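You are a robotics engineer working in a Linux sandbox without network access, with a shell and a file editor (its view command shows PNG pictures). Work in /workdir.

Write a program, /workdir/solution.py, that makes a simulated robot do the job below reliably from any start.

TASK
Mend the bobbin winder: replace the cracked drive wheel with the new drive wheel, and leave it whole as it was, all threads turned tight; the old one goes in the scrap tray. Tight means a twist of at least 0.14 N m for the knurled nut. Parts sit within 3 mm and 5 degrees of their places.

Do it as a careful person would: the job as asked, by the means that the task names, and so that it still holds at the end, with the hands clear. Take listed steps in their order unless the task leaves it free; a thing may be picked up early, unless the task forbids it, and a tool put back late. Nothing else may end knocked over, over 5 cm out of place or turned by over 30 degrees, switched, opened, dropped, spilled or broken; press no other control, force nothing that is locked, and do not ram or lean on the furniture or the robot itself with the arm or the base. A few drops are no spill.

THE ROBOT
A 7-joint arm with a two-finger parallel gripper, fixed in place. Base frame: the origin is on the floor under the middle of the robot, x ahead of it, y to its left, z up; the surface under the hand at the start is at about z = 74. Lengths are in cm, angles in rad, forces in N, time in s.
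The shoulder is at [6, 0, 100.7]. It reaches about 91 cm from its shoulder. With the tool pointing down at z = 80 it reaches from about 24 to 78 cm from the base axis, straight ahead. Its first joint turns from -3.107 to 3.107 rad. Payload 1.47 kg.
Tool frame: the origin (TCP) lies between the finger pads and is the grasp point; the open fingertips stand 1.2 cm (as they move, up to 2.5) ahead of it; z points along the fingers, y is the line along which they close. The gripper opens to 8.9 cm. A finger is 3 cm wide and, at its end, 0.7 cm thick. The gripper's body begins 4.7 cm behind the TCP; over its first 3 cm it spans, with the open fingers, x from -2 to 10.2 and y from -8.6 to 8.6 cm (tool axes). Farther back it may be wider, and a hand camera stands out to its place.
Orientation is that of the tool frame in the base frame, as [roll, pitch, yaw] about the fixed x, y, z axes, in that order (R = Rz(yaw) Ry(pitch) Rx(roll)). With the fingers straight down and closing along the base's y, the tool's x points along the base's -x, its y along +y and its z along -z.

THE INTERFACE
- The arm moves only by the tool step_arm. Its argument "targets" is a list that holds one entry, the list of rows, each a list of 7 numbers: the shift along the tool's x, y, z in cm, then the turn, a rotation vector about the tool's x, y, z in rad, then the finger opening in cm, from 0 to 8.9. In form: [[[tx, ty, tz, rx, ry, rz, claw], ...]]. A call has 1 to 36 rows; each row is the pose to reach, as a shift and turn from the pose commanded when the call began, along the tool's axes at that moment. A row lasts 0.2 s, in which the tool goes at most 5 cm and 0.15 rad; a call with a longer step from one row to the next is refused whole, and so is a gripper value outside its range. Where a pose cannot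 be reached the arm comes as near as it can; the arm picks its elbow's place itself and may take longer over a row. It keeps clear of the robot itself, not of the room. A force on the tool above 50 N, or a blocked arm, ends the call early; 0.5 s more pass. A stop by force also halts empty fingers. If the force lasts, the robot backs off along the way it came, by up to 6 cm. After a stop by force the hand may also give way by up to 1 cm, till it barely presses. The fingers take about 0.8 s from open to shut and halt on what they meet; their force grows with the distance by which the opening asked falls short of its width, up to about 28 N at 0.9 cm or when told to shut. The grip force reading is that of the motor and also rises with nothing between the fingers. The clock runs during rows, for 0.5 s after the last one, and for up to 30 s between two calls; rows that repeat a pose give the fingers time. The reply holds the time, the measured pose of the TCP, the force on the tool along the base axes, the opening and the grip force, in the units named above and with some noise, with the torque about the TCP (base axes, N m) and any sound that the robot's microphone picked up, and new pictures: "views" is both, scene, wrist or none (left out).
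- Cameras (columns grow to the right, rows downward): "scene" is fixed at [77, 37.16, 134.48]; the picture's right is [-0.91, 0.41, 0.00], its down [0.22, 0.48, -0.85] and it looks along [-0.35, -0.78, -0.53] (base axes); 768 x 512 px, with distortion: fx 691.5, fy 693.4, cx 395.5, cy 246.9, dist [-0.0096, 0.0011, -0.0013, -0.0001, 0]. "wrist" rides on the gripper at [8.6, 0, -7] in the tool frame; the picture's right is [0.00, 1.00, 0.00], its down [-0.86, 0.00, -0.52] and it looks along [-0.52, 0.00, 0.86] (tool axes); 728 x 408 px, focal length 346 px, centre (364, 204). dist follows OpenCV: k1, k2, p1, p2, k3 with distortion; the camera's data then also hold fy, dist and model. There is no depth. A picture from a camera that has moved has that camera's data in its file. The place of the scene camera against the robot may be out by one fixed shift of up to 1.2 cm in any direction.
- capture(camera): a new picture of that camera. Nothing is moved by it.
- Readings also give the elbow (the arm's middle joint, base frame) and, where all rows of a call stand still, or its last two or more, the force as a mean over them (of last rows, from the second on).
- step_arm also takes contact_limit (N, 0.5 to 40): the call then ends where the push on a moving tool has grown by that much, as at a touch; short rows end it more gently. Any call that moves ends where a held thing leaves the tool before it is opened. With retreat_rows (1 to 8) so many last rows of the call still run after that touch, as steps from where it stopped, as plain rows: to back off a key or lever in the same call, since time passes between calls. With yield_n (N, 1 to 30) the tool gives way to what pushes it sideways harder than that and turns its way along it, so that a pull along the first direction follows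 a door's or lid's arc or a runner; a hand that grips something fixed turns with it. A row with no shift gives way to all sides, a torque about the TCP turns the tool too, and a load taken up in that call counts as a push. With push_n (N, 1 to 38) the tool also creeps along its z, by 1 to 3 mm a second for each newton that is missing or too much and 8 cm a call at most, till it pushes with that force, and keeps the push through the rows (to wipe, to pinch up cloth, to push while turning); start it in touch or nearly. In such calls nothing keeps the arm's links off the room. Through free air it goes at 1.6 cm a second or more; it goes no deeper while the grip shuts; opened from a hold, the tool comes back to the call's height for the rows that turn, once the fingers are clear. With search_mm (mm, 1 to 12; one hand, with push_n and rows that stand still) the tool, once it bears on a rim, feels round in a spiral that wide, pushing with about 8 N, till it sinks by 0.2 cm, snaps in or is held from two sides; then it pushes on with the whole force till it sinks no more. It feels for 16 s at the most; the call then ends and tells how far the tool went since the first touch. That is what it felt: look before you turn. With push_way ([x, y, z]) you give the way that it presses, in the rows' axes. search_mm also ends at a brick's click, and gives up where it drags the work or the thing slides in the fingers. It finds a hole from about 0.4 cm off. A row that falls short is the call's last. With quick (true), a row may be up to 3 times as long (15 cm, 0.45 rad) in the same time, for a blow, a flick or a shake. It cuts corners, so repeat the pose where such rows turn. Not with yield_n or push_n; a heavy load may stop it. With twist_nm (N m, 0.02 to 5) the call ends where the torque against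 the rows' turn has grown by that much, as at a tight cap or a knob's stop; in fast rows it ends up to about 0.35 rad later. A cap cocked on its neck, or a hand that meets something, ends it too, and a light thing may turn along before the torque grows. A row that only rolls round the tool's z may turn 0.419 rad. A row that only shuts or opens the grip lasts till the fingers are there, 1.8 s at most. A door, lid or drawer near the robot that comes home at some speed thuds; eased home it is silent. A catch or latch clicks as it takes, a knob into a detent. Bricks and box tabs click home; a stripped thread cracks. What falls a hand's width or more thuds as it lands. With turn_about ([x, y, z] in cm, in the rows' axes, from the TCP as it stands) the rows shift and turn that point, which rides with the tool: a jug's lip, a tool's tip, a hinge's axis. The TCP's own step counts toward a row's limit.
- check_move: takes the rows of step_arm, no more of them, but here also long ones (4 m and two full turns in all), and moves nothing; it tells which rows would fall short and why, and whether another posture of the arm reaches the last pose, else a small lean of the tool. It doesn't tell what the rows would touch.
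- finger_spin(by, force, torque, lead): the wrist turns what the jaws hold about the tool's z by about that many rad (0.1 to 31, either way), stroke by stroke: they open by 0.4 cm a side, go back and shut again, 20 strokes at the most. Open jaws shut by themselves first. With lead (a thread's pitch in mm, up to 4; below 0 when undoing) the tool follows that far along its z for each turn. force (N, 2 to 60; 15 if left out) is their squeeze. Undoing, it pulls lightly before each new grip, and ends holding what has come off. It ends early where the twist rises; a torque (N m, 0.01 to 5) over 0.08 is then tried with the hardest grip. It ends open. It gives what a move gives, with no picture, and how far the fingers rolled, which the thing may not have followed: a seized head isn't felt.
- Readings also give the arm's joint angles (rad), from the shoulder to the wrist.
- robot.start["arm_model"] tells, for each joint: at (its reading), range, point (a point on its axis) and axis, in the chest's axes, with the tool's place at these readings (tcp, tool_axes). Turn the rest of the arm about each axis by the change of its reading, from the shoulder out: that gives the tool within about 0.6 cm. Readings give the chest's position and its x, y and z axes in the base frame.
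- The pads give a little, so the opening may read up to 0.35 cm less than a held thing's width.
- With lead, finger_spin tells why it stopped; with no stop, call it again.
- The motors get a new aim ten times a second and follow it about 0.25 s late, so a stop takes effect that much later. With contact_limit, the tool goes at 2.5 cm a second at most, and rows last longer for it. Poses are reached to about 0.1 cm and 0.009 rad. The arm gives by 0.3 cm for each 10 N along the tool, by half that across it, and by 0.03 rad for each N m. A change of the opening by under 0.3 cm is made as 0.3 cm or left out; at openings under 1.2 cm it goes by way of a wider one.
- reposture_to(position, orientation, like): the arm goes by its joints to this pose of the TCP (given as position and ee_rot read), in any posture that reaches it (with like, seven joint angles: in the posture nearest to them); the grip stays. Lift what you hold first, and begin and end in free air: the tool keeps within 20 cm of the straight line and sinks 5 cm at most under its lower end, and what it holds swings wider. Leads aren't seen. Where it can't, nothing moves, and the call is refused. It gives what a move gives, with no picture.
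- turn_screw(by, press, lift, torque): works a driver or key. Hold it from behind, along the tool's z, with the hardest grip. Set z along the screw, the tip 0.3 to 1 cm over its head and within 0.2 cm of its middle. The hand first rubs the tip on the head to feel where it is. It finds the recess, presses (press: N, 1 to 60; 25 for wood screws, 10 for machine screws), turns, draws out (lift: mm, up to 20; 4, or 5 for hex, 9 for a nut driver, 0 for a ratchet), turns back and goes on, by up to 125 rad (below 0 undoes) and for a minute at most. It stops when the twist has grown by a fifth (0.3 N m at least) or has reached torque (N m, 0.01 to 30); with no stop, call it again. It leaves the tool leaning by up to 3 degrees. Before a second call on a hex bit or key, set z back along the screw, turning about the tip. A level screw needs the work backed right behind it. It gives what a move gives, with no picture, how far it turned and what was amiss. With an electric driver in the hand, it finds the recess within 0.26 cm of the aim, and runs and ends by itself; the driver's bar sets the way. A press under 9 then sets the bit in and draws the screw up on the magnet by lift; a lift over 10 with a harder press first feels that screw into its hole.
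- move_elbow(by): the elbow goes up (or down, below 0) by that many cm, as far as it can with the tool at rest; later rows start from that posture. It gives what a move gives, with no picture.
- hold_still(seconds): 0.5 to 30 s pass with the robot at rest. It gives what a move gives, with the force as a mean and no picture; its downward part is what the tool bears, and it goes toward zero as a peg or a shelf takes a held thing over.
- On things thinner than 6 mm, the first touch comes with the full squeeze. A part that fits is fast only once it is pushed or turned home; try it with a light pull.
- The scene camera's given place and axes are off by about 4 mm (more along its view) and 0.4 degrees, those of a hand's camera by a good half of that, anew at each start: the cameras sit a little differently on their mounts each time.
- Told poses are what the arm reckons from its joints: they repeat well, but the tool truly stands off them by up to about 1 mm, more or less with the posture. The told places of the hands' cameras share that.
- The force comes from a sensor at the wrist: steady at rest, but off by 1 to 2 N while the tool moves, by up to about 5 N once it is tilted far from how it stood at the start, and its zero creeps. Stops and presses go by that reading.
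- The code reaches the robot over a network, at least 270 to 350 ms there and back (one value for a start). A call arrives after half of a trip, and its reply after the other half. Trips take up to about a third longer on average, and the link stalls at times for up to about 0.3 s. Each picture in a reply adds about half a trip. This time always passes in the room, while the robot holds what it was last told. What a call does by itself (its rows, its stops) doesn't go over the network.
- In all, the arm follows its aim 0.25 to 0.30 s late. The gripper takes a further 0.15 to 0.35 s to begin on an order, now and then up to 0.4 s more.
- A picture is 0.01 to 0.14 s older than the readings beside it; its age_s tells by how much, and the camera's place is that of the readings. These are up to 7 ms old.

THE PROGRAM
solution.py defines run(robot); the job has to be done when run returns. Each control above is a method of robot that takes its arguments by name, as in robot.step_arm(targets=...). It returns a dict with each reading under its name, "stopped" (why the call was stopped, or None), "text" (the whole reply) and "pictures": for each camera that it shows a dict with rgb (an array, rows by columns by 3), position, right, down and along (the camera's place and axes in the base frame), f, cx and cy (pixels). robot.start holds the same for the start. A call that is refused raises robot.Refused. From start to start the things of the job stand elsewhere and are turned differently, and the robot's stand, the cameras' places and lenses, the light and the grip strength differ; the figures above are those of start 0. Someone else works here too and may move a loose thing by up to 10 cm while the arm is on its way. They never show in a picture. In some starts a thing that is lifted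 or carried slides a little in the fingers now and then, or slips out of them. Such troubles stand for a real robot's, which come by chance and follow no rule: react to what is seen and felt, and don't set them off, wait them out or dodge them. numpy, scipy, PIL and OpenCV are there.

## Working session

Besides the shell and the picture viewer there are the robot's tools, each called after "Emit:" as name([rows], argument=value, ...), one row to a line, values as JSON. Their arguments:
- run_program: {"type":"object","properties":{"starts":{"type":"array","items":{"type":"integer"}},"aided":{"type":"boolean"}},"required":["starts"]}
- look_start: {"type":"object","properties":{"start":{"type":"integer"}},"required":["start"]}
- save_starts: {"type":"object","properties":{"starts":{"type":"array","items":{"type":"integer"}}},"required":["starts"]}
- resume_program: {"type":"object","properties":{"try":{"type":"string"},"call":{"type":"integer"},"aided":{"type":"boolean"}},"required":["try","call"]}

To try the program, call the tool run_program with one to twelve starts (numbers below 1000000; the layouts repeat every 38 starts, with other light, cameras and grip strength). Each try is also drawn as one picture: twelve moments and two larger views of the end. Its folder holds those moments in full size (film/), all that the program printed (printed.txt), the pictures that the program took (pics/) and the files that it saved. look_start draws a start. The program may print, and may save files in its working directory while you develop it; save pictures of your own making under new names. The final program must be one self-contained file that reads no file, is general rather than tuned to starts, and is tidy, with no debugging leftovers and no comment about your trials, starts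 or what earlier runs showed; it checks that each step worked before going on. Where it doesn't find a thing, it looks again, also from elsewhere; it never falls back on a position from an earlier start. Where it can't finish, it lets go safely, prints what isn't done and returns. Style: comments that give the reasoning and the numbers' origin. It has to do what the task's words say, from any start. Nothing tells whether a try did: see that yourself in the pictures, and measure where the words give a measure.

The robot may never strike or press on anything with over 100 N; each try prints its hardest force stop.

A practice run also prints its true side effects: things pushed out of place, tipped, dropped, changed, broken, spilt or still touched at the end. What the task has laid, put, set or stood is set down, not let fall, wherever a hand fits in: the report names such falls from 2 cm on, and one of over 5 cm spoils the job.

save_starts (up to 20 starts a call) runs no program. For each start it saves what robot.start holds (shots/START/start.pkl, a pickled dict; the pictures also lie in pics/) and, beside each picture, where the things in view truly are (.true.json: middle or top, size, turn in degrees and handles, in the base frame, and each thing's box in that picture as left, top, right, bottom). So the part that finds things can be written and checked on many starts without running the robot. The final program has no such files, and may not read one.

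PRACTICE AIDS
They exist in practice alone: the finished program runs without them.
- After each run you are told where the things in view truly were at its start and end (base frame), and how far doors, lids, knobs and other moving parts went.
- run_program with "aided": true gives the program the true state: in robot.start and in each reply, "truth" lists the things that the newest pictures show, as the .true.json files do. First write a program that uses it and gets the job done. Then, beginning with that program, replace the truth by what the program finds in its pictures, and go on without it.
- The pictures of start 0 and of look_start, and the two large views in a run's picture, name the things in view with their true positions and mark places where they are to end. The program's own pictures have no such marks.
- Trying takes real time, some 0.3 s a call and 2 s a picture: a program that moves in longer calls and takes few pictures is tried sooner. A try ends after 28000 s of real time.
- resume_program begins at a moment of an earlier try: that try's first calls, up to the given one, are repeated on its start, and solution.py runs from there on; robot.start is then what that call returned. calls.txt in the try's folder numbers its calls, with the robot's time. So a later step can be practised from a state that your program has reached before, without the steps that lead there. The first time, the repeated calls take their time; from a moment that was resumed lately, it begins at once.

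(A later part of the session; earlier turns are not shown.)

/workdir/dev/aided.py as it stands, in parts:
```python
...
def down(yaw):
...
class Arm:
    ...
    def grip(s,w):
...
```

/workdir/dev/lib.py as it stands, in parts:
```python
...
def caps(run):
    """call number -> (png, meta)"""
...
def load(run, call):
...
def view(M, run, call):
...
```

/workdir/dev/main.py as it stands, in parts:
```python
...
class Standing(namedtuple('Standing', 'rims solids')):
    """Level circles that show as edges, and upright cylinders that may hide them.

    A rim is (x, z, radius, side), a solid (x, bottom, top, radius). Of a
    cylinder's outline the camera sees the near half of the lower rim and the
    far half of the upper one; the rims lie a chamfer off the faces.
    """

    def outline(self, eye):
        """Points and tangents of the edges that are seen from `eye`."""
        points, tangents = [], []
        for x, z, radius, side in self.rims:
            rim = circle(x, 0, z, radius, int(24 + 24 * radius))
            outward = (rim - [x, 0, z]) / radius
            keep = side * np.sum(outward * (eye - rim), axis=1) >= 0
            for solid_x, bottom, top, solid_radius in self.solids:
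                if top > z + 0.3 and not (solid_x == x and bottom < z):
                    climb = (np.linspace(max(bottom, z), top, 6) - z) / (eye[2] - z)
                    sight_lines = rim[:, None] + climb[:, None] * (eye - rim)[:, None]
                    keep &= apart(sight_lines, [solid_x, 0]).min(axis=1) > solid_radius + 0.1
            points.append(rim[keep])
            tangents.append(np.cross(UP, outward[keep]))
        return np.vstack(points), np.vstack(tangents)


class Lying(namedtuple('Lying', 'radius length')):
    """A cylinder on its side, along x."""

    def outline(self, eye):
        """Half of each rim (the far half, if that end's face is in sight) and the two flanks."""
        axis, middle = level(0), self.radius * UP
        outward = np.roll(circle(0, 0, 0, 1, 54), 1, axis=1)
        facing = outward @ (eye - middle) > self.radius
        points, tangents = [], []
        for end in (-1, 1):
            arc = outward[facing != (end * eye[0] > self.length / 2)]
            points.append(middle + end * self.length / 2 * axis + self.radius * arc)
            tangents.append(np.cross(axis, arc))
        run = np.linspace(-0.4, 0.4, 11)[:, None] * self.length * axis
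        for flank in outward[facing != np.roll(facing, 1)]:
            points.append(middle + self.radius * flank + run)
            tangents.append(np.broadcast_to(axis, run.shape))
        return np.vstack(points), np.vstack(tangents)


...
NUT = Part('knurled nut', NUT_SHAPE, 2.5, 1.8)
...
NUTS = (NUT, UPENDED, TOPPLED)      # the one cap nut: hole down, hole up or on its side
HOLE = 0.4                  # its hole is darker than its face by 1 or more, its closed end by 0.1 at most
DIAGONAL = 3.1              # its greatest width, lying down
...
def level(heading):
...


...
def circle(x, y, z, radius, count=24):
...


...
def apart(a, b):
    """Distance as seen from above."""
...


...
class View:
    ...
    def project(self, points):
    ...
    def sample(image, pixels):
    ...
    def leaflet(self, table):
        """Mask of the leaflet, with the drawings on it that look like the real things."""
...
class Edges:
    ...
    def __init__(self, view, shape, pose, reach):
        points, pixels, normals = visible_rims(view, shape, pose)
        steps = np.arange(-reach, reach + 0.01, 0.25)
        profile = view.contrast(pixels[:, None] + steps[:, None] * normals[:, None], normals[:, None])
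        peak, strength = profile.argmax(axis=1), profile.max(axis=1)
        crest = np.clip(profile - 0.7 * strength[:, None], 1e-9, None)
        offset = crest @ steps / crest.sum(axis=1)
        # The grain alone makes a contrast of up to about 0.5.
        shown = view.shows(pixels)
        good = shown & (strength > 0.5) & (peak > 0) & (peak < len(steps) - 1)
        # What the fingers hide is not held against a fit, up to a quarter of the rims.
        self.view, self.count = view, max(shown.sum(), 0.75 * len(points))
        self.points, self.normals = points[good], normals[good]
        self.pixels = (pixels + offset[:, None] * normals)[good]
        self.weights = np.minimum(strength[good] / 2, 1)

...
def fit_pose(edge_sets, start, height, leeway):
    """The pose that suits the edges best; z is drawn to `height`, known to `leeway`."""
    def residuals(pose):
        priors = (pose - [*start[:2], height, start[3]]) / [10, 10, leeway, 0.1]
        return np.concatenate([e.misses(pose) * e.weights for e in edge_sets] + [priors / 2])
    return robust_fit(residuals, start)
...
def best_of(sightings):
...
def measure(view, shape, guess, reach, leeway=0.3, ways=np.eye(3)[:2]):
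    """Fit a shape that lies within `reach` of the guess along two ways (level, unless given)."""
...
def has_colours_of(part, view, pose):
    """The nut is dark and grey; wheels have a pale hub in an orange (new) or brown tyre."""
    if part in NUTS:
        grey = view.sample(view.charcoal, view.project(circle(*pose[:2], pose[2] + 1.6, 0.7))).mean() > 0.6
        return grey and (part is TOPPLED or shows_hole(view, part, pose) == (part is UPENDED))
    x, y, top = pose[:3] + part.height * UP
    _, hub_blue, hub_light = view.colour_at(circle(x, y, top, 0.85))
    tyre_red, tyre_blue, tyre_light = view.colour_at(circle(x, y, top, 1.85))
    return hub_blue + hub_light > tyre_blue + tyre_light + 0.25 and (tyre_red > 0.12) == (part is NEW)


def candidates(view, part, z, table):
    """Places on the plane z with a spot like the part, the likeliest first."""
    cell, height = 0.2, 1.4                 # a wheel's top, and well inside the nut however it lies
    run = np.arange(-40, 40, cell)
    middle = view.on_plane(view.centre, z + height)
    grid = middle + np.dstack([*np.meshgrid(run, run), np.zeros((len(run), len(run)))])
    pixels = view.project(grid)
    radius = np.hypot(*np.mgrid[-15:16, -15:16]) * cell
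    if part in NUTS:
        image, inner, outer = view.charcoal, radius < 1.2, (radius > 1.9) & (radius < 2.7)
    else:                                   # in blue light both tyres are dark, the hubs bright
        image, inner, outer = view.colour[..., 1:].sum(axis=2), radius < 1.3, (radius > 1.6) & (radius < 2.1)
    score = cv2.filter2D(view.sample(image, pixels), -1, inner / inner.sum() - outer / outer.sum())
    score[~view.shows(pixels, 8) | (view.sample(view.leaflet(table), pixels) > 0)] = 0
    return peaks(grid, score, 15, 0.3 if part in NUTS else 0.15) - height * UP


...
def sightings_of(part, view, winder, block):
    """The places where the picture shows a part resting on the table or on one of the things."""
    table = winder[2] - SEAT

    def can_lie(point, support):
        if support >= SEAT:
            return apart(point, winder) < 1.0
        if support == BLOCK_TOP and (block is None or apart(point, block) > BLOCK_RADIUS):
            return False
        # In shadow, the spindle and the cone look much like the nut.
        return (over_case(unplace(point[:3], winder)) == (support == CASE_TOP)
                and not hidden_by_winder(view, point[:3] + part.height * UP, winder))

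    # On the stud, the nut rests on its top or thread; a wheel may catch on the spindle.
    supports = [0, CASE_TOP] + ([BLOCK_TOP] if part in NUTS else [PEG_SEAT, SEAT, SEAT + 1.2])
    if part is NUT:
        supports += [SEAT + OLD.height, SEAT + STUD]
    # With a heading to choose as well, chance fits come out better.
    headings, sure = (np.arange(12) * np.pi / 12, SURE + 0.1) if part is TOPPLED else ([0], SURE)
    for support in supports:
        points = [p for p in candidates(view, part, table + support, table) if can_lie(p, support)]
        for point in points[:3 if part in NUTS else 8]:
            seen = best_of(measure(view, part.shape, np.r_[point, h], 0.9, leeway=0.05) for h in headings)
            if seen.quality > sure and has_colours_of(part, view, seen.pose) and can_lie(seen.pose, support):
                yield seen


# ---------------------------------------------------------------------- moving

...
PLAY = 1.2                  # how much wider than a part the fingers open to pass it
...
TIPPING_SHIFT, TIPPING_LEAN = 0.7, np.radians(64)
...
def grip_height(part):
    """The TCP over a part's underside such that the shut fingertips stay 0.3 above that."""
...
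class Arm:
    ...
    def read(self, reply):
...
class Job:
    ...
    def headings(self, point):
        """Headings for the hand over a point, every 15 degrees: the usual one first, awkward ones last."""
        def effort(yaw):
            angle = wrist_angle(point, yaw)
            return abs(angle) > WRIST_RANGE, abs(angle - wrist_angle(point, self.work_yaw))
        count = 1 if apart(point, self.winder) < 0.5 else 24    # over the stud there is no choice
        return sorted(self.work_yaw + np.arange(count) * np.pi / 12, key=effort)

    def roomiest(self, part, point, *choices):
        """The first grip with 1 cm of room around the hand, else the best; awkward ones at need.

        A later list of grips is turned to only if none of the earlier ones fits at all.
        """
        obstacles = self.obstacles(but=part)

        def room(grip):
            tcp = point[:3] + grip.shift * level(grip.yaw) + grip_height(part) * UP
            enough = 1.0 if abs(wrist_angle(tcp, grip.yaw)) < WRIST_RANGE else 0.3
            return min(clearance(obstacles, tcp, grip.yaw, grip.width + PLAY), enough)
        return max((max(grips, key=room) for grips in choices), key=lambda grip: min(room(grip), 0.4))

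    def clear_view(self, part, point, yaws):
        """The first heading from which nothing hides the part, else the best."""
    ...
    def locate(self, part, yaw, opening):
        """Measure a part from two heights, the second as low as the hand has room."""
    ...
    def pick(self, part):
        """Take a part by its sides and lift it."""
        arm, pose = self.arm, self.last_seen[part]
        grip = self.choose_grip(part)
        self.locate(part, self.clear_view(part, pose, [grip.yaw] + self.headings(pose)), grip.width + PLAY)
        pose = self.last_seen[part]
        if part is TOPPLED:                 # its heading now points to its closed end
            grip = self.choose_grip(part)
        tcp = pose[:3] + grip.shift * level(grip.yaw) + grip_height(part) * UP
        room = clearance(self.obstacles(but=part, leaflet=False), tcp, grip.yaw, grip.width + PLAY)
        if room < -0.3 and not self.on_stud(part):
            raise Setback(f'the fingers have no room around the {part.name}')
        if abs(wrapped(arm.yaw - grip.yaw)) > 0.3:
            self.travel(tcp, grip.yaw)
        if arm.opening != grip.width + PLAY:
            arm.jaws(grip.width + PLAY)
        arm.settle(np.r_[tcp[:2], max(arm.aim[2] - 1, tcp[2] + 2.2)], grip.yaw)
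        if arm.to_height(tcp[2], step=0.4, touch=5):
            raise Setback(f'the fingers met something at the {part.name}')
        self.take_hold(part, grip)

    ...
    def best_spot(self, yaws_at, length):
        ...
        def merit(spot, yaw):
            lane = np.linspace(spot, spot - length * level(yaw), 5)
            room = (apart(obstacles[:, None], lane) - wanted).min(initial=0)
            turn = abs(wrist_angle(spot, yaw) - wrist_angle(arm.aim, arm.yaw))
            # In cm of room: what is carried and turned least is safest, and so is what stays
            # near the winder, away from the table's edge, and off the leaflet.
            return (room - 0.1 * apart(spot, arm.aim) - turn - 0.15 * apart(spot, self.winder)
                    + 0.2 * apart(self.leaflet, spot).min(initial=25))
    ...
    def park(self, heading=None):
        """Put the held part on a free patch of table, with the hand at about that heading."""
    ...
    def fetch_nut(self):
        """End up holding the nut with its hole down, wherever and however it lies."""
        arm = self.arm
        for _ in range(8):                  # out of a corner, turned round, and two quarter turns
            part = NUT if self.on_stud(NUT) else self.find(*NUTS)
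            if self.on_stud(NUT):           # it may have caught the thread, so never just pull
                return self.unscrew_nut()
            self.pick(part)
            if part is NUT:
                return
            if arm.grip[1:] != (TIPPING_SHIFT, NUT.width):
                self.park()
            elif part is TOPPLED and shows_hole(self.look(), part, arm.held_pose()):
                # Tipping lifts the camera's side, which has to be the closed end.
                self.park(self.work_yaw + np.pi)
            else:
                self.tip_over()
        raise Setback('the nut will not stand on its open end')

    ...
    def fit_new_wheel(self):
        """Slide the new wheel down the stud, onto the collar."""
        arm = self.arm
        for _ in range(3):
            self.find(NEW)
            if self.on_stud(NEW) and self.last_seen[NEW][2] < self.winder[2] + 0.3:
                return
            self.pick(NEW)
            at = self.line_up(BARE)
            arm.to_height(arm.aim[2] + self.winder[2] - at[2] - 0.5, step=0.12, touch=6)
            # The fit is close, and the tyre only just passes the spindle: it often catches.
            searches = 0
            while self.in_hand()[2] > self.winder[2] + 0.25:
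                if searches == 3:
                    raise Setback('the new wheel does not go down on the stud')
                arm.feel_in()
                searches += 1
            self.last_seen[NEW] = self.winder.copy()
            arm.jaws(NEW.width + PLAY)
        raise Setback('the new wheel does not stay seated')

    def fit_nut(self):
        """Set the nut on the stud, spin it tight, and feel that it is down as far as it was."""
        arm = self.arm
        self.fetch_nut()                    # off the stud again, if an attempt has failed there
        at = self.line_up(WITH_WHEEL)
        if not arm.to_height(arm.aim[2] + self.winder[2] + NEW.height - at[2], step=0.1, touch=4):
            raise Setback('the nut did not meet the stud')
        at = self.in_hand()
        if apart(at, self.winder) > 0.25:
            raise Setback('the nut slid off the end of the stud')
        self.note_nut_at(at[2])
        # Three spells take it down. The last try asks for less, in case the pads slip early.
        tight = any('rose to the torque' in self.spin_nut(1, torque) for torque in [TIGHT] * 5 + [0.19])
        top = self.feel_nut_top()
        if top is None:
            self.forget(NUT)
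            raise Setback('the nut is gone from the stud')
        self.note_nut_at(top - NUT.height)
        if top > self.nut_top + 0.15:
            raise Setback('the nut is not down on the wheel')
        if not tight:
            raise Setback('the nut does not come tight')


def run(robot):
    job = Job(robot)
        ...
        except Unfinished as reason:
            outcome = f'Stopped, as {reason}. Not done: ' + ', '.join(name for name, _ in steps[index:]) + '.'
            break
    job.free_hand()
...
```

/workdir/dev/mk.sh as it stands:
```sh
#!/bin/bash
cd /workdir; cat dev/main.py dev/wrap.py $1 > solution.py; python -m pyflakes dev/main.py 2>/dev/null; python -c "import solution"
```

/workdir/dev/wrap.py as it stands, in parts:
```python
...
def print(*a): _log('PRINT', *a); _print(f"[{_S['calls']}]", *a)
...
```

```bash
cd /workdir && python - <<'E'
s=open('dev/main.py').read()
def rep(a,b):
    global s
    assert s.count(a)==1,(s.count(a),a)
    s=s.replace(a,b)
rep('''    far half of the upper one; the rims lie a chamfer off the faces.
    """

''','''    far half of the upper one; the rims lie a chamfer off the faces.
    """

    @property
    def has_heading(self):
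        return any(x for x, _, _, _ in self.rims)

''')
rep('''    """A cylinder on its side, along x."""

''','''    """A cylinder on its side, along x."""

    has_heading = True

''')
rep('''        self.view, self.count = view, max(shown.sum(), 0.75 * len(points))
''','''        self.view, self.shape, self.count = view, shape, max(shown.sum(), 0.75 * len(points))
''')
rep('''    def residuals(pose):
        priors = (pose - [*start[:2], height, start[3]]) / [10, 10, leeway, 0.1]
''','''    # Turning a round shape only takes its points off their tangents, which mimics a smaller one.
    swing = 0.1 if edge_sets[0].shape.has_heading else 0.001

    def residuals(pose):
        priors = (pose - [*start[:2], height, start[3]]) / [10, 10, leeway, swing]
''')
open('dev/main.py','w').write(s)
E
cat > dev/t12.py <<'E'
# in-hand and locate measurements: old against new, against truth
import sys; sys.path.insert(0,'dev'); import lib, main as M, main_v5 as O, numpy as np, glob, os, pickle
from multiprocessing import Pool
from scipy.spatial.transform import Rotation
def one(run):
    out=[]; C=lib.caps(run)
    for c in list(C)[:80]:
        m=pickle.load(open(C[c][1],'rb'))
        if m['cam']!='wrist' or m['winder'] is None or c<25: continue
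        for pn in ('NUT','OLD','NEW'):
            p=getattr(M,pn); t=m['truth'].get(p.name)
            if not t or t['tilt']>10 or M.apart(t['centre'],m['at'])>1.2 or m['at'][2]-t['centre'][2]>7: continue
            held=abs(m['w']-p.width)<0.3
            if not held and abs(m['w']-p.width-1.2)>0.3: continue
            true=np.array(t['centre'])-p.height/2*M.UP; yaw=np.arctan2(m['axes'][1,0],m['axes'][0,0]); r=[]
            for X in (O,M):
                v,_=lib.view(X,run,c); P=getattr(X,pn)
                if held: s=X.measure(v,P.shape,np.r_[m['at']-M.grip_height(p)*M.UP,yaw],1.2,ways=np.array([M.level(yaw),M.UP])); h=yaw
                else: s=X.measure(v,P.shape,np.r_[true+[.1,.1,.08],0],0.5); h=0
                r.append(np.r_[s.pose[:3]-true,s.pose[3]-h,s.quality])
            out.append((run,c,pn,held,t['tilt'],*r))
    return out
if __name__=='__main__':
    np.set_printoptions(precision=2,suppress=True,linewidth=200)
    runs=[os.path.basename(d) for p in sys.argv[1:] for d in sorted(glob.glob('runs/'+p))]
    with Pool(2) as P: R=[x for o in P.imap(one,runs) for x in o]
    for pn in ('NUT','OLD','NEW'):
        for held in (0,1):
            S=[r for r in R if r[2]==pn and r[3]==held]
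            if S:
                for k in (5,6):
                    a=np.array([r[k] for r in S]); print(pn,held,len(S),'old' if k==5 else 'new','mean',a.mean(0),'sd',a.std(0),'minq',a[:,4].min().round(2))
    for r in R:
        if abs(r[5]-r[6])[:3].max()>0.08 or r[6][4]<0.65: print(*r)
E
time python dev/t12.py '02[0-3]*' '01[5-8]*'
```

```text
NUT 0 147 old mean [-0.01  0.01  0.06  0.01  0.91] sd [0.07 0.06 0.08 0.12 0.06] minq 0.67
NUT 0 147 new mean [-0.    0.02  0.04 -0.    0.92] sd [0.06 0.06 0.07 0.   0.06] minq 0.71
NUT 1 214 old mean [-0.03 -0.01  0.08 -0.    0.94] sd [0.12 0.11 0.15 0.04 0.08] minq 0.32
NUT 1 214 new mean [-0.02 -0.    0.06 -0.    0.95] sd [0.09 0.08 0.07 0.   0.06] minq 0.62
OLD 0 40 old mean [-0.01 -0.02  0.09 -0.    0.91] sd [0.1  0.1  0.06 0.05 0.09] minq 0.37
OLD 0 40 new mean [-0.02 -0.02  0.09 -0.    0.92] sd [0.07 0.07 0.06 0.   0.02] minq 0.88
OLD 1 62 old mean [-0.02 -0.01  0.51  0.01  0.94] sd [0.08 0.06 1.02 0.06 0.05] minq 0.79
OLD 1 62 new mean [-0.02 -0.01  0.51 -0.    0.94] sd [0.08 0.06 1.02 0.   0.05] minq 0.78
NEW 0 39 old mean [-0.02 -0.02  0.11 -0.    0.98] sd [0.06 0.07 0.06 0.   0.02] minq 0.92
NEW 0 39 new mean [-0.02 -0.02  0.11 -0.    0.98] sd [0.06 0.07 0.06 0.   0.02] minq 0.92
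NEW 1 203 old mean [-0.03 -0.03  0.09  0.01  0.93] sd [0.07 0.07 0.06 0.08 0.06] minq 0.75
NEW 1 203 new mean [-0.03 -0.03  0.09  0.    0.93] sd [0.07 0.07 0.06 0.   0.06] minq 0.75
020_start132 206 NUT False 0 [-0.05 -0.04  0.22  0.5   0.95] [0.01 0.03 0.09 0.   0.93]
020_start132 309 NUT False 0 [-0.09  0.04  0.21  0.18  0.93] [-0.03  0.1   0.08  0.    0.96]
020_start135 207 NUT False 0 [-0.01 -0.08  0.13  0.46  0.95] [ 0.04 -0.03  0.03  0.    0.93]
020_start135 385 NUT False 0 [-0.07 -0.08  0.17  0.14  0.91] [-0.01 -0.01  0.04 -0.    0.92]
020_start139 205 NUT False 0 [-0.19 -0.04  0.24 -0.33  0.88] [-0.14  0.01  0.14 -0.    0.89]
021_start132 103 NUT False 0 [-0.11  0.05  0.15  0.06  0.89] [-0.07  0.1   0.05 -0.    0.92]
021_start132 128 NUT False 0 [-0.09  0.06  0.11 -0.27  0.89] [-0.04  0.11  0.02 -0.    0.91]
021_start132 201 NUT False 0 [-0.13  0.01  0.2   0.14  0.89] [-0.05  0.09  0.02 -0.    0.92]
021_start132 252 NUT False 0 [-0.09 -0.02  0.18  0.49  0.89] [-0.03  0.04  0.05  0.    0.95]
021_start132 300 NUT False 0 [-0.06  0.    0.14  0.12  0.89] [-0.01  0.06  0.03 -0.    0.91]
021_start132 348 NUT False 0 [-0.11 -0.03  0.22  0.35  0.89] [-0.04  0.04  0.07  0.    0.91]
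021_start132 396 NUT False 0 [-0.08 -0.    0.15  0.07  0.93] [-0.    0.07 -0.01  0.    0.95]
021_start132 445 NUT False 0 [-0.05 -0.01  0.15  0.09  0.89] [ 0.01  0.05  0.02 -0.    0.95]
021_start132 469 NUT False 0 [-0.07 -0.01  0.18  0.06  0.89] [-0.02  0.04  0.07 -0.    0.92]
023_start140 223 NUT True 0 [-0.57 -0.61  0.48 -0.    0.32] [-0.05 -0.1   0.27  0.    0.88]
023_start149 159 NUT False 0 [-0.2   0.07  0.26 -0.55  0.85] [-0.07 -0.15 -0.11 -0.    0.8 ]
023_start150 65 OLD False 0 [ 0.07  0.02  0.22 -0.    0.91] [ 0.14  0.1   0.08 -0.    0.91]
023_start150 76 OLD False 0 [ 0.47  0.46  0.13 -0.    0.37] [ 0.16  0.12  0.08 -0.    0.88]
023_start152 131 NUT False 0 [0.16 0.07 0.23 0.25 0.91] [ 0.   -0.09 -0.09 -0.    0.88]
023_start153 207 NUT False 0 [-0.08 -0.05  0.24  0.14  0.95] [-0.02  0.02  0.11 -0.    0.97]
023_start153 306 NUT False 0 [-0.03 -0.02  0.22  0.27  0.96] [0.03 0.04 0.1  0.   0.96]
023_start153 316 NUT True 6 [-0.52 -0.45  1.11  0.    0.64] [ 0.01  0.05  0.03 -0.    0.7 ]
023_start153 320 NUT True 6 [-0.4  -0.36  1.07 -0.    0.61] [ 0.09  0.09  0.05 -0.    0.73]
023_start153 324 NUT True 7 [-0.54 -0.45  1.22  0.01  0.49] [-0.02  0.02  0.11  0.    0.62]
023_start153 340 NUT False 0 [-0.04 -0.08  0.25  0.54  0.96] [0.04 0.   0.08 0.   0.97]
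015_start113 157 NUT True 6 [ 0.06 -0.06 -0.06  0.02  0.62] [ 0.06 -0.06 -0.06  0.    0.62]
015_start118 139 NUT True 2 [-0.34 -0.24  0.49 -0.01  0.86] [-0.08  0.02  0.12 -0.    0.94]
real	0m47.369s
user	1m28.406s
sys	0m3.713s
```

```bash
cd /workdir && awk 'length>105 {print FILENAME": "FNR": "length}' dev/main.py; python - <<'E'
import ast,re
src=open('/workdir/dev/main.py').read(); t=ast.parse(src)
names=set()
for n in ast.walk(t):
    if isinstance(n,(ast.FunctionDef,ast.ClassDef)): names.add(n.name)
for n in t.body:
    if isinstance(n,ast.Assign):
        for x in ast.walk(n):
            if isinstance(x,ast.Name) and isinstance(x.ctx,ast.Store): names.add(x.id)
print([n for n in names if len(re.findall(r'\b'+n+r'\b',src))<2])
E
cp dev/main.py solution.py
```

```text
dev/main.py: 99: 106
dev/main.py: 409: 107
dev/main.py: 428: 109
dev/main.py: 469: 106
dev/main.py: 470: 109
dev/main.py: 798: 107
dev/main.py: 1021: 107
dev/main.py: 1281: 110
[]
```

Emit:
run_program(starts=[200,201,202,203,204,205,206,207,208,209,210,211])

```text
start 200: the program ran to its end; ended at 527 s after 150 calls; force stops 0; side effects: none; picture: runs/024_start200/film.png
truly, at the start (base frame, cm): new drive wheel middle [67.7, -20.3, 76.8], turned -38.0 degrees; knurled nut middle [56.9, -28.6, 82.5], turned -135.0 degrees; cracked drive wheel middle [56.9, -28.6, 80.9], turned -135.0 degrees; winder scrap top [44.0, -50.3, 74.4], turned -130.0 degrees; scrap tray middle [44.0, -50.3, 75.5], turned -130.0 degrees; bobbin winder middle [53.4, -32.2, 79.0], turned -135.0 degrees
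truly, at the end (base frame, cm): new drive wheel middle [56.9, -28.6, 80.9], turned -38.0 degrees; knurled nut middle [56.9, -28.6, 82.5], turned 51.0 degrees; cracked drive wheel middle [44.0, -50.4, 75.1], turned -139.0 degrees; winder scrap top [44.0, -50.3, 74.4], turned -130.0 degrees; bobbin winder middle [53.4, -32.2, 79.0], turned -135.0 degrees; peg block middle [67.7, -20.3, 75.3], turned -128.0 degrees; scrap tray middle [44.0, -50.3, 75.5], turned -130.0 degrees; leaflet middle [69.5, -60.2, 87.3], turned -122.0 degrees
The new wheel is on, the nut is tight and the cracked wheel is in the scrap tray.

start 201: the program ran to its end; ended at 551 s after 161 calls; force stops 0; side effects: none; picture: runs/024_start201/film.png
truly, at the start (base frame, cm): new drive wheel middle [55.6, -16.8, 76.8], turned -64.0 degrees; knurled nut middle [49.9, -28.6, 82.5], turned -135.0 degrees; cracked drive wheel middle [49.9, -28.6, 80.9], turned -135.0 degrees; winder scrap top [36.8, -52.8, 74.4], turned -141.0 degrees; scrap tray middle [36.8, -52.8, 75.5], turned -141.0 degrees
truly, at the end (base frame, cm): new drive wheel middle [49.8, -28.6, 80.9], turned -63.0 degrees; knurled nut middle [49.8, -28.6, 82.5], turned 47.0 degrees; cracked drive wheel middle [36.7, -52.9, 75.1], turned -135.0 degrees; bobbin winder middle [46.3, -32.2, 79.0], turned -135.0 degrees; peg block middle [55.6, -16.8, 75.3], turned -154.0 degrees; leaflet middle [72.5, -41.0, 87.3], turned -156.0 degrees; scrap tray middle [36.8, -52.8, 75.5], turned -141.0 degrees
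The new wheel is on, the nut is tight and the cracked wheel is in the scrap tray.

start 202: the program ran to its end; ended at 549 s after 157 calls; force stops 0; side effects: none; picture: runs/024_start202/film.png
truly, at the start (base frame, cm): new drive wheel middle [67.6, -20.4, 76.8], turned -66.0 degrees; knurled nut middle [64.0, -35.7, 82.5], turned -135.0 degrees; cracked drive wheel middle [64.0, -35.7, 80.9], turned -135.0 degrees; winder scrap top [41.0, -49.7, 74.4], turned -154.0 degrees; peg block middle [67.6, -20.4, 75.3], turned -156.0 degrees; bobbin winder middle [60.5, -39.2, 79.0], turned -135.0 degrees
truly, at the end (base frame, cm): new drive wheel middle [64.0, -35.7, 80.9], turned -65.0 degrees; knurled nut middle [64.0, -35.7, 82.5], turned -64.0 degrees; cracked drive wheel middle [40.9, -49.8, 75.1], turned -135.0 degrees; winder scrap top [41.0, -49.7, 74.4], turned -154.0 degrees; bobbin winder middle [60.5, -39.2, 79.0], turned -135.0 degrees; peg block middle [67.5, -20.4, 75.3], turned -156.0 degrees; leaflet middle [83.1, -53.5, 87.3], turned -141.0 degrees; scrap tray middle [41.0, -49.7, 75.5], turned -154.0 degrees
The new wheel is on, the nut is tight and the cracked wheel is in the scrap tray.

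start 203: the program ran to its end; ended at 534 s after 150 calls; force stops 0; side effects: none; picture: runs/024_start203/film.png
truly, at the start (base frame, cm): new drive wheel middle [62.1, -24.7, 76.8], turned -50.0 degrees; knurled nut middle [53.4, -39.2, 82.5], turned -135.0 degrees; cracked drive wheel middle [53.4, -39.2, 80.9], turned -135.0 degrees; winder scrap top [33.7, -52.1, 74.4], turned -147.0 degrees; scrap tray middle [33.7, -52.1, 75.5], turned -147.0 degrees; bobbin winder middle [49.9, -42.8, 79.0], turned -135.0 degrees
truly, at the end (base frame, cm): new drive wheel middle [53.5, -39.2, 80.9], turned -50.0 degrees; knurled nut middle [53.4, -39.2, 82.5], turned -62.0 degrees; cracked drive wheel middle [33.7, -52.3, 75.1], turned -135.0 degrees; winder scrap top [33.7, -52.1, 74.4], turned -147.0 degrees; bobbin winder middle [49.9, -42.8, 79.0], turned -135.0 degrees; peg block middle [62.1, -24.7, 75.3], turned -140.0 degrees; scrap tray middle [33.7, -52.1, 75.5], turned -147.0 degrees; leaflet middle [63.2, -70.6, 87.3], turned -149.0 degrees
The new wheel is on, the nut is tight and the cracked wheel is in the scrap tray.

start 204: the program ran to its end; ended at 547 s after 151 calls; force stops 0; side effects: none; picture: runs/024_start204/film.png
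truly, at the start (base frame, cm): new drive wheel middle [62.6, -23.7, 76.8], turned -71.0 degrees; knurled nut middle [53.4, -32.2, 82.5], turned -135.0 degrees; cracked drive wheel middle [53.4, -32.2, 80.9], turned -135.0 degrees; winder scrap top [34.4, -49.8, 74.4], turned -152.0 degrees; scrap tray middle [34.4, -49.8, 75.5], turned -152.0 degrees; bobbin winder middle [49.9, -35.7, 79.0], turned -135.0 degrees
truly, at the end (base frame, cm): new drive wheel middle [53.4, -32.1, 80.9], turned -71.0 degrees; knurled nut middle [53.4, -32.1, 82.5], turned 41.0 degrees; cracked drive wheel middle [34.3, -49.9, 75.1], turned -135.0 degrees; winder scrap top [34.4, -49.8, 74.4], turned -152.0 degrees; bobbin winder middle [49.9, -35.7, 79.0], turned -135.0 degrees; peg block middle [62.5, -23.7, 75.3], turned -161.0 degrees; leaflet middle [72.4, -56.2, 87.3], turned -153.0 degrees; scrap tray middle [34.4, -49.8, 75.5], turned -152.0 degrees
The new wheel is on, the nut is tight and the cracked wheel is in the scrap tray.

start 205: the program ran to its end; ended at 541 s after 158 calls; force stops 0; side effects: none; picture: runs/024_start205/film.png
truly, at the start (base frame, cm): new drive wheel middle [52.0, -30.8, 76.8], turned -63.0 degrees; knurled nut middle [56.9, -42.8, 82.5], turned -135.0 degrees; cracked drive wheel middle [56.9, -42.8, 80.9], turned -135.0 degrees; winder scrap top [34.5, -59.0, 74.4], turned -138.0 degrees; peg block middle [52.0, -30.8, 75.3], turned -153.0 degrees; bobbin winder middle [53.4, -46.3, 79.0], turned -135.0 degrees
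truly, at the end (base frame, cm): new drive wheel middle [56.9, -42.7, 80.9], turned -62.0 degrees; knurled nut middle [56.9, -42.7, 82.5], turned -95.0 degrees; cracked drive wheel middle [34.5, -59.1, 75.1], turned -130.0 degrees; winder scrap top [34.5, -59.0, 74.4], turned -138.0 degrees; bobbin winder middle [53.4, -46.3, 79.0], turned -135.0 degrees; peg block middle [52.0, -30.8, 75.3], turned -153.0 degrees; leaflet middle [79.0, -54.8, 87.3], turned -126.0 degrees; scrap tray middle [34.5, -59.0, 75.5], turned -138.0 degrees
The new wheel is on, the nut is tight and the cracked wheel is in the scrap tray.

start 206: the program ran to its end; ended at 543 s after 161 calls; force stops 0; side effects: none; picture: runs/024_start206/film.png
truly, at the start (base frame, cm): new drive wheel middle [66.3, -29.8, 76.8], turned -35.0 degrees; knurled nut middle [60.5, -39.2, 82.5], turned -135.0 degrees; cracked drive wheel middle [60.5, -39.2, 80.9], turned -135.0 degrees; winder scrap top [41.3, -52.5, 74.4], turned -133.0 degrees; peg block middle [66.3, -29.8, 75.3], turned -125.0 degrees
truly, at the end (base frame, cm): new drive wheel middle [60.5, -39.2, 80.9], turned -35.0 degrees; knurled nut middle [60.5, -39.2, 82.5], turned -62.0 degrees; cracked drive wheel middle [41.3, -52.6, 75.1], turned -135.0 degrees; winder scrap top [41.3, -52.5, 74.4], turned -133.0 degrees; bobbin winder middle [56.9, -42.7, 79.0], turned -135.0 degrees; peg block middle [66.3, -29.8, 75.3], turned -125.0 degrees; leaflet middle [68.0, -64.6, 87.3], turned -122.0 degrees; scrap tray middle [41.3, -52.5, 75.5], turned -133.0 degrees
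The new wheel is on, the nut is tight and the cracked wheel is in the scrap tray.

start 207: the program ran to its end; ended at 534 s after 154 calls; force stops 0; side effects: none; picture: runs/024_start207/film.png
truly, at the start (base frame, cm): new drive wheel middle [48.3, -33.1, 76.8], turned -68.0 degrees; knurled nut middle [56.9, -42.8, 82.5], turned -135.0 degrees; cracked drive wheel middle [56.9, -42.8, 80.9], turned -135.0 degrees; winder scrap top [37.5, -56.2, 74.4], turned -143.0 degrees
truly, at the end (base frame, cm): new drive wheel middle [57.0, -42.7, 80.9], turned -68.0 degrees; knurled nut middle [57.0, -42.7, 82.5], turned -64.0 degrees; cracked drive wheel middle [37.4, -56.3, 75.1], turned -142.0 degrees; winder scrap top [37.5, -56.2, 74.4], turned -143.0 degrees; bobbin winder middle [53.4, -46.2, 79.0], turned -135.0 degrees; peg block middle [48.3, -33.1, 75.3], turned -158.0 degrees; leaflet middle [77.4, -52.6, 87.3], turned -126.0 degrees; scrap tray middle [37.5, -56.2, 75.5], turned -143.0 degrees
The new wheel is on, the nut is tight and the cracked wheel is in the scrap tray.

start 208: the program ran to its end; ended at 528 s after 153 calls; force stops 0; side effects: none; picture: runs/024_start208/film.png
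truly, at the start (base frame, cm): new drive wheel middle [48.8, -14.4, 76.8], turned -46.0 degrees; knurled nut middle [49.9, -28.6, 82.5], turned -135.0 degrees; cracked drive wheel middle [49.9, -28.6, 80.9], turned -135.0 degrees; peg block middle [48.8, -14.4, 75.3], turned -136.0 degrees
truly, at the end (base frame, cm): new drive wheel middle [49.9, -28.6, 80.9], turned -46.0 degrees; knurled nut middle [49.9, -28.6, 82.5], turned 37.0 degrees; cracked drive wheel middle [29.4, -43.4, 75.1], turned -135.0 degrees; winder scrap top [29.3, -43.4, 74.4], turned -153.0 degrees; bobbin winder middle [46.3, -32.2, 79.0], turned -135.0 degrees; peg block middle [48.8, -14.4, 75.3], turned -136.0 degrees; leaflet middle [58.5, -57.9, 87.3], turned -129.0 degrees; scrap tray middle [29.3, -43.4, 75.5], turned -153.0 degrees
The new wheel is on, the nut is tight and the cracked wheel is in the scrap tray.

start 209: the program ran to its end; ended at 549 s after 158 calls; force stops 0; side effects: none; picture: runs/024_start209/film.png
truly, at the start (base frame, cm): new drive wheel middle [59.4, -6.9, 76.8], turned -26.0 degrees; knurled nut middle [60.5, -25.1, 82.5], turned -135.0 degrees; cracked drive wheel middle [60.5, -25.1, 80.9], turned -135.0 degrees; winder scrap top [40.2, -38.4, 74.4], turned -159.0 degrees; scrap tray middle [40.2, -38.4, 75.5], turned -159.0 degrees
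truly, at the end (base frame, cm): new drive wheel middle [60.4, -25.1, 80.9], turned -27.0 degrees; knurled nut middle [60.5, -25.1, 82.5], turned -24.0 degrees; cracked drive wheel middle [40.1, -38.4, 75.1], turned -135.0 degrees; winder scrap top [40.2, -38.4, 74.4], turned -159.0 degrees; bobbin winder middle [56.9, -28.6, 79.0], turned -135.0 degrees; peg block middle [59.4, -6.9, 75.3], turned -116.0 degrees; scrap tray middle [40.2, -38.4, 75.5], turned -159.0 degrees; leaflet middle [79.1, -49.5, 87.3], turned -135.0 degrees
The new wheel is on, the nut is tight and the cracked wheel is in the scrap tray.

start 210: the program ran to its end; ended at 551 s after 160 calls; force stops 0; side effects: none; picture: runs/024_start210/film.png
truly, at the start (base frame, cm): new drive wheel middle [68.0, -29.3, 76.8], turned -7.0 degrees; knurled nut middle [56.9, -35.7, 82.5], turned -135.0 degrees; cracked drive wheel middle [56.9, -35.7, 80.9], turned -135.0 degrees
truly, at the end (base frame, cm): new drive wheel middle [56.9, -35.6, 80.9], turned -4.0 degrees; knurled nut middle [56.9, -35.7, 82.5], turned -63.0 degrees; cracked drive wheel middle [34.1, -50.1, 75.1], turned -135.0 degrees; winder scrap top [34.1, -50.1, 74.4], turned -163.0 degrees; bobbin winder middle [53.4, -39.2, 79.0], turned -135.0 degrees; peg block middle [68.0, -29.3, 75.3], turned -97.0 degrees; scrap tray middle [34.1, -50.1, 75.5], turned -163.0 degrees; leaflet middle [68.1, -67.1, 87.3], turned -122.0 degrees
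The new wheel is on, the nut is tight and the cracked wheel is in the scrap tray.

start 211: the program ran to its end; ended at 556 s after 161 calls; force stops 0; side effects: none; picture: runs/024_start211/film.png
truly, at the start (base frame, cm): new drive wheel middle [51.6, -16.9, 76.8], turned -48.0 degrees; knurled nut middle [49.9, -35.7, 82.5], turned -135.0 degrees; cracked drive wheel middle [49.9, -35.7, 80.9], turned -135.0 degrees; winder scrap top [26.8, -49.0, 74.4], turned -166.0 degrees; peg block middle [51.6, -16.9, 75.3], turned -138.0 degrees; bobbin winder middle [46.3, -39.2, 79.0], turned -135.0 degrees
truly, at the end (base frame, cm): new drive wheel middle [49.8, -35.6, 80.9], turned -50.0 degrees; knurled nut middle [49.8, -35.7, 82.5], turned -102.0 degrees; cracked drive wheel middle [26.8, -49.1, 75.1], turned -135.0 degrees; winder scrap top [26.8, -49.0, 74.4], turned -166.0 degrees; bobbin winder middle [46.3, -39.2, 79.0], turned -135.0 degrees; peg block middle [51.6, -17.0, 75.3], turned -139.0 degrees; leaflet middle [70.6, -54.6, 87.3], turned -131.0 degrees; scrap tray middle [26.8, -49.0, 75.5], turned -166.0 degrees
The new wheel is on, the nut is tight and the cracked wheel is in the scrap tray.
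```

View /workdir/runs/024_start207/film.png

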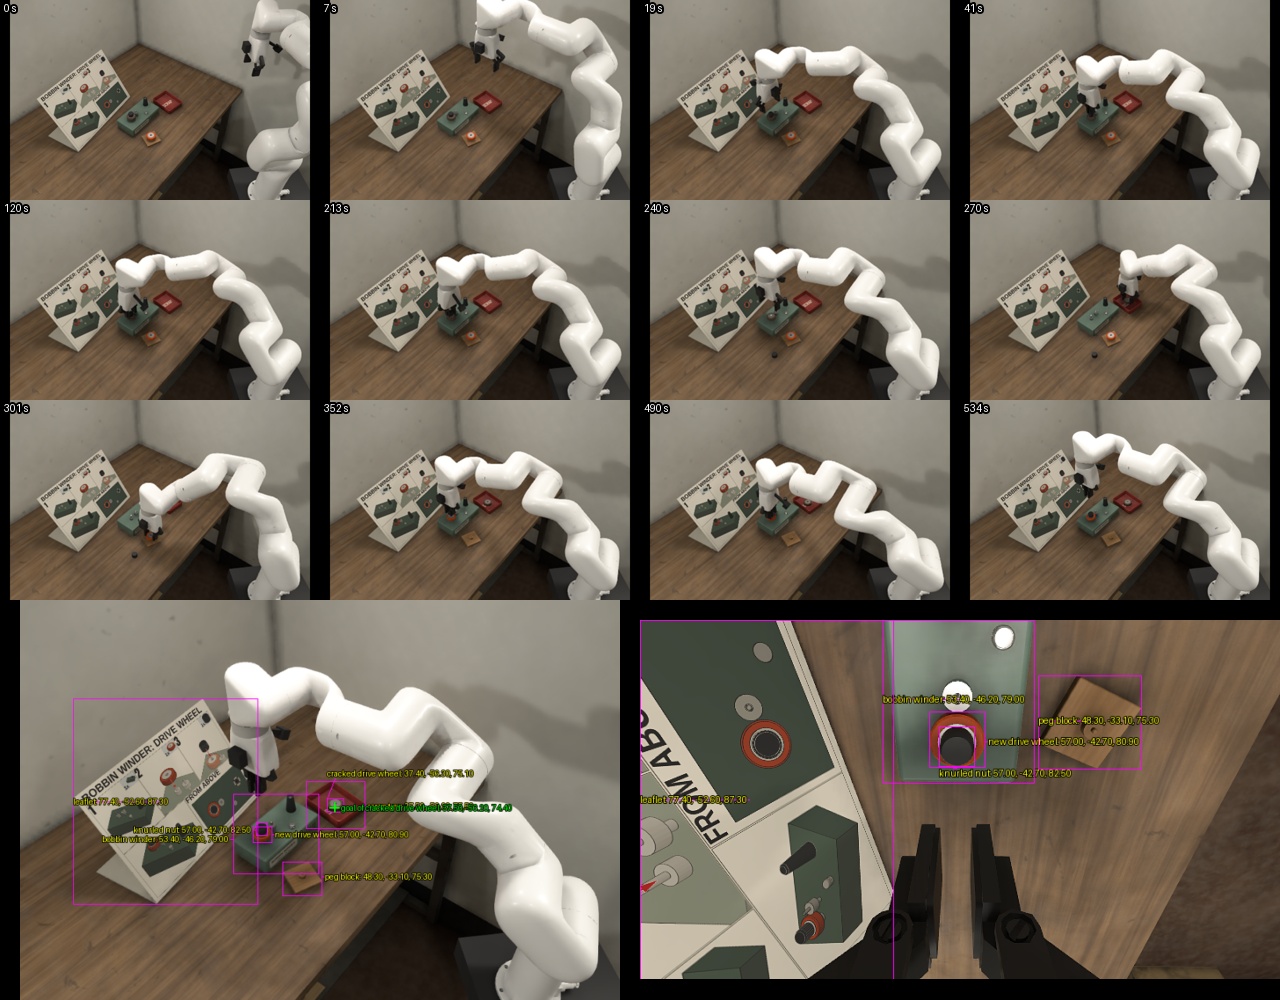

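```bash
cd /workdir && ls runs/024_start207; grep -n finger_spin runs/024_start207/calls.txt | cut -c1-260; tail -8 runs/024_start207/calls.txt | cut -c1-200; grep -h "finger_spin" runs/023_start1{48,49,52}/log.txt | cut -c1-330 | tail -8
```

```text
calls.txt
film
film.png
pics
printed.txt
solution.py
38:38 119.9 s finger_spin
42:42 193.8 s finger_spin
49:49 212.7 s finger_spin
138:138 422.8 s finger_spin
142:142 489.7 s finger_spin
146:146 518.6 s finger_spin
147 519.9 s step_arm
148 520.9 s step_arm
149 522.4 s step_arm
150 524.0 s step_arm
151 529.9 s step_arm
152 531.0 s step_arm
153 532.0 s step_arm
154 533.6 s step_arm
181  563.5   > finger_spin [56.88, -28.64, 84.53] w 3.87 F [0.5, -0.2, -0.2] Tz 0.01  fingers rolled: 17.104
185  593.9   > finger_spin [56.86, -28.68, 84.42] w 3.92 F [0.4, -0.2, 0.2] Tz 0.0 the twist at the wrist rose to the torque asked for fingers rolled: 3.665
 38  121.5       > finger_spin [49.92, -28.61, 84.58] w 3.81 F [-0.4, 0.5, -0.1] Tz 0.01  fingers rolled: -17.628
 42  195.4       > finger_spin [49.9, -28.6, 85.08] w 3.81 F [-0.1, 0.0, 0.1] Tz 0.0  fingers rolled: -17.628
 46  212.1       > finger_spin [49.82, -28.55, 85.61] w 2.53 F [-0.3, 0.4, 0.1] Tz -0.01 it has come off its thread and is still held fingers rolled: -4.538
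179  499.7   > finger_spin [49.89, -28.58, 84.86] w 3.81 F [-0.6, 0.6, 0.1] Tz 0.0  fingers rolled: 16.755
184  568.7   > finger_spin [49.82, -28.52, 84.6] w 3.87 F [0.0, 0.4, 0.1] Tz 0.01  fingers rolled: 17.279
188  600.6   > finger_spin [49.9, -28.51, 84.52] w 3.92 F [-0.3, 0.3, 0.1] Tz 0.0 the twist at the wrist rose to the torque asked for fingers rolled: 3.368
```

Emit:
look_start(start=207)

```text
time: 0.0
position: [3.98, -39.8, 108.04]
ee_rot: [3.142, 0.0, 3.142]
contact_force: [0.0, 0.0, 0.0]
ft_torque: [0.01, 0.0, 0.0]
grip_width: 8.89
finger_force: 0.1
joint angles: [-1.62, -0.272, 0.0, 1.997, 0.0, 1.415, 1.52]
elbow: [6.1, 2.8, 130.31]
chest position: [-0.01, -0.01, 100.7]
chest axes: [[1.0, 0.0004, 0.0], [-0.0004, 1.0, 0.0], [0.0, 0.0, 1.0]]
pictures: runs/025_start207/pics/000_scene.png, runs/025_start207/pics/000_wrist.png
```

```bash
cd /workdir && cp dev/main.py dev/main_v6.py && python - <<'E'
s=open('dev/main.py').read()
def rep(a,b):
    global s
    assert s.count(a)==1,(s.count(a),a)
    s=s.replace(a,b)
rep("HOLE = 0.4                  # its hole is darker than its face by 1 or more, its closed end by 0.1 at most",
    "HOLE = 0.4                  # in log brightness, its hole lies 1 under its face; a closed end varies by 0.1")
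rep("the tyre only just passes the spindle: it often catches.","the tyre only just passes the spindle, so it may catch.")
rep("""            # In cm of room: what is carried and turned least is safest, and so is what stays
            # near the winder, away from the table's edge, and off the leaflet.
""","""            # Weighed in cm of room: a short way with little turning, and a spot near the
            # winder (so not at the table's edge) but well off the leaflet.
""")
rep("# Three spells take it down. The last try asks for less, in case the pads slip early.",
    "# Three spells take it down. The sixth asks for less, in case the pads slip early.")
rep("""        image, inner, outer = view.colour[..., 1:].sum(axis=2), radius < 1.3, (radius > 1.6) & (radius < 2.1)
""","""        image = view.colour[..., 1:].sum(axis=2)
        inner, outer = radius < 1.3, (radius > 1.6) & (radius < 2.1)
""")
rep("""        image, inner, outer = view.charcoal, radius < 1.2, (radius > 1.9) & (radius < 2.7)
""","""        image = view.charcoal
        inner, outer = radius < 1.2, (radius > 1.9) & (radius < 2.7)
""")
rep("""            outcome = f'Stopped, as {reason}. Not done: ' + ', '.join(name for name, _ in steps[index:]) + '.'
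""","""            left = ', '.join(name for name, _ in steps[index:])
            outcome = f'Stopped, as {reason}. Not done: {left}.'
""")
rep("""        points = [p for p in candidates(view, part, table + support, table) if can_lie(p, support)]
        for point in points[:3 if part in NUTS else 8]:
            seen = best_of(measure(view, part.shape, np.r_[point, h], 0.9, leeway=0.05) for h in headings)
            if seen.quality > sure and has_colours_of(part, view, seen.pose) and can_lie(seen.pose, support):
                yield seen
""","""        points = [p for p in candidates(view, part, table + support, table) if can_lie(p, support)]
        for point in points[:3 if part in NUTS else 8]:
            seen = best_of(measure(view, part.shape, np.r_[point, heading], 0.9, leeway=0.05)
                           for heading in headings)
            if (seen.quality > sure and has_colours_of(part, view, seen.pose)
                    and can_lie(seen.pose, support)):
                yield seen
""")
rep("""        grey = view.sample(view.charcoal, view.project(circle(*pose[:2], pose[2] + 1.6, 0.7))).mean() > 0.6
""","""        top = view.project(circle(*pose[:2], pose[2] + 1.6, 0.7))
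        grey = view.sample(view.charcoal, top).mean() > 0.6
""")
rep('''        """Headings for the hand over a point, every 15 degrees: the usual one first, awkward ones last."""
''','''        """Headings for the hand over a point, every 15 degrees: the usual first, awkward ones last."""
''')
rep('''        A later list of grips is turned to only if none of the earlier ones fits at all.
''','''        A later list of grips is turned to only if the earlier ones leave less than 0.4 cm.
''')
rep("""        self.locate(part, self.clear_view(part, pose, [grip.yaw] + self.headings(pose)), grip.width + PLAY)
""","""        view_yaw = self.clear_view(part, pose, [grip.yaw] + self.headings(pose))
        self.locate(part, view_yaw, grip.width + PLAY)
""")
rep("""            if arm.grip[1:] != (TIPPING_SHIFT, NUT.width):
                self.park()
""","""            if arm.grip[1:] != (TIPPING_SHIFT, NUT.width):
                self.park()                 # in the open, where the grip for tipping fits
""")
open('dev/main.py','w').write(s)
E
awk 'length>105 {print FNR": "length}' dev/main.py; grep -n -i -E "start[s ]|trial|earlier|debug|test|often|run[s ]" dev/main.py | grep "#\|\"\"\"" ; cp dev/main.py solution.py; python -c "import solution"; sed -n 795,830p solution.py; sed -n 1005,1030p solution.py
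```

```text
99: 107
100:DIAGONAL = 3.1              # its greatest width, lying down
105:# on; its x runs through the bobbin spindle, which the wheel drives.
260:    """Pose (x along the long side) and size of the tightest rectangle."""
577:        """Run one of the robot's controls. Gives the reason why it stopped, if it did."""
691:        self.view = None                    # its latest picture
699:        """Run a step until it gets through without a setback."""
1110:        # low over a lane that runs 25 cm back from the spot, with the wrist at its end.

    def accessible(self, point):
        """Whether a point is about in reach, and neither on the leaflet nor behind it."""
        lane = [(-0.7, 0.7, 0, 0.7, 0), (-40, -3, 0, 8.6, 0)]      # the spot, and the hand's way there
        return (apart(point, SHOULDER) < STRETCH + WRIST_IN + 2
                and gap_to(self.leaflet, np.r_[point[:3], azimuth(point)], lane) > 0)

    def headings(self, point):
        """Headings for the hand over a point, every 15 degrees: the usual first, awkward ones last."""
        def effort(yaw):
            angle = wrist_angle(point, yaw)
            return abs(angle) > WRIST_RANGE, abs(angle - wrist_angle(point, self.work_yaw))
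        count = 1 if apart(point, self.winder) < 0.5 else 24    # over the stud there is no choice
        return sorted(self.work_yaw + np.arange(count) * np.pi / 12, key=effort)

    def roomiest(self, part, point, *choices):
        """The first grip with 1 cm of room around the hand, else the best; awkward ones at need.

        A later list of grips is turned to only if the earlier ones leave less than 0.4 cm.
        """
        obstacles = self.obstacles(but=part)

        def room(grip):
            tcp = point[:3] + grip.shift * level(grip.yaw) + grip_height(part) * UP
            enough = 1.0 if abs(wrist_angle(tcp, grip.yaw)) < WRIST_RANGE else 0.3
            return min(clearance(obstacles, tcp, grip.yaw, grip.width + PLAY), enough)
        return max((max(grips, key=room) for grips in choices), key=lambda grip: min(room(grip), 0.4))

    def clear_view(self, part, point, yaws):
        """The first heading from which nothing hides the part, else the best."""
        obstacles = self.obstacles(but=part, leaflet=False)
        above = point[:3] + (TRAVEL - SEAT) * UP
        return max(yaws, key=lambda yaw: (clearance(self.leaflet, above, yaw, 8.9) > 0,
                                          min(sight_gap(obstacles, point, yaw), 0.0)))

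    # ---- finding things
        if first.quality < SURE:
            raise Setback(f'the {part.name} is not where it was')
        low, obstacles = first.pose[:3] + (grip_height(part) + 3.2) * UP, self.obstacles(but=part)
        while low[2] < arm.aim[2] - 1 and clearance(obstacles, low, yaw, opening) < 0.2:
            low = low + UP
        if arm.move(low, yaw, touch=5):
            raise Setback(f'something is in the way of the {part.name}')
        second = measure(self.look(), part.shape, first.pose, 0.5)
        if second.quality < SURE:
            raise Setback(f'the {part.name} is not where it was')
        pose = fit_pose([first.edges, second.edges], second.pose, second.pose[2], 1.0)
        pose[2] = max(pose[2], self.table)
        if part is TOPPLED:                 # from down here, the end on the camera's side shows
            pose[3] += np.pi * (np.cos(pose[3] - yaw) < 0)
            pose[3] += np.pi * shows_hole(self.view, part, pose)
        self.last_seen[part] = pose

    def pick(self, part):
        """Take a part by its sides and lift it."""
        arm, pose = self.arm, self.last_seen[part]
        grip = self.choose_grip(part)
        view_yaw = self.clear_view(part, pose, [grip.yaw] + self.headings(pose))
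        self.locate(part, view_yaw, grip.width + PLAY)
        pose = self.last_seen[part]
        if part is TOPPLED:                 # its heading now points to its closed end
            grip = self.choose_grip(part)
```

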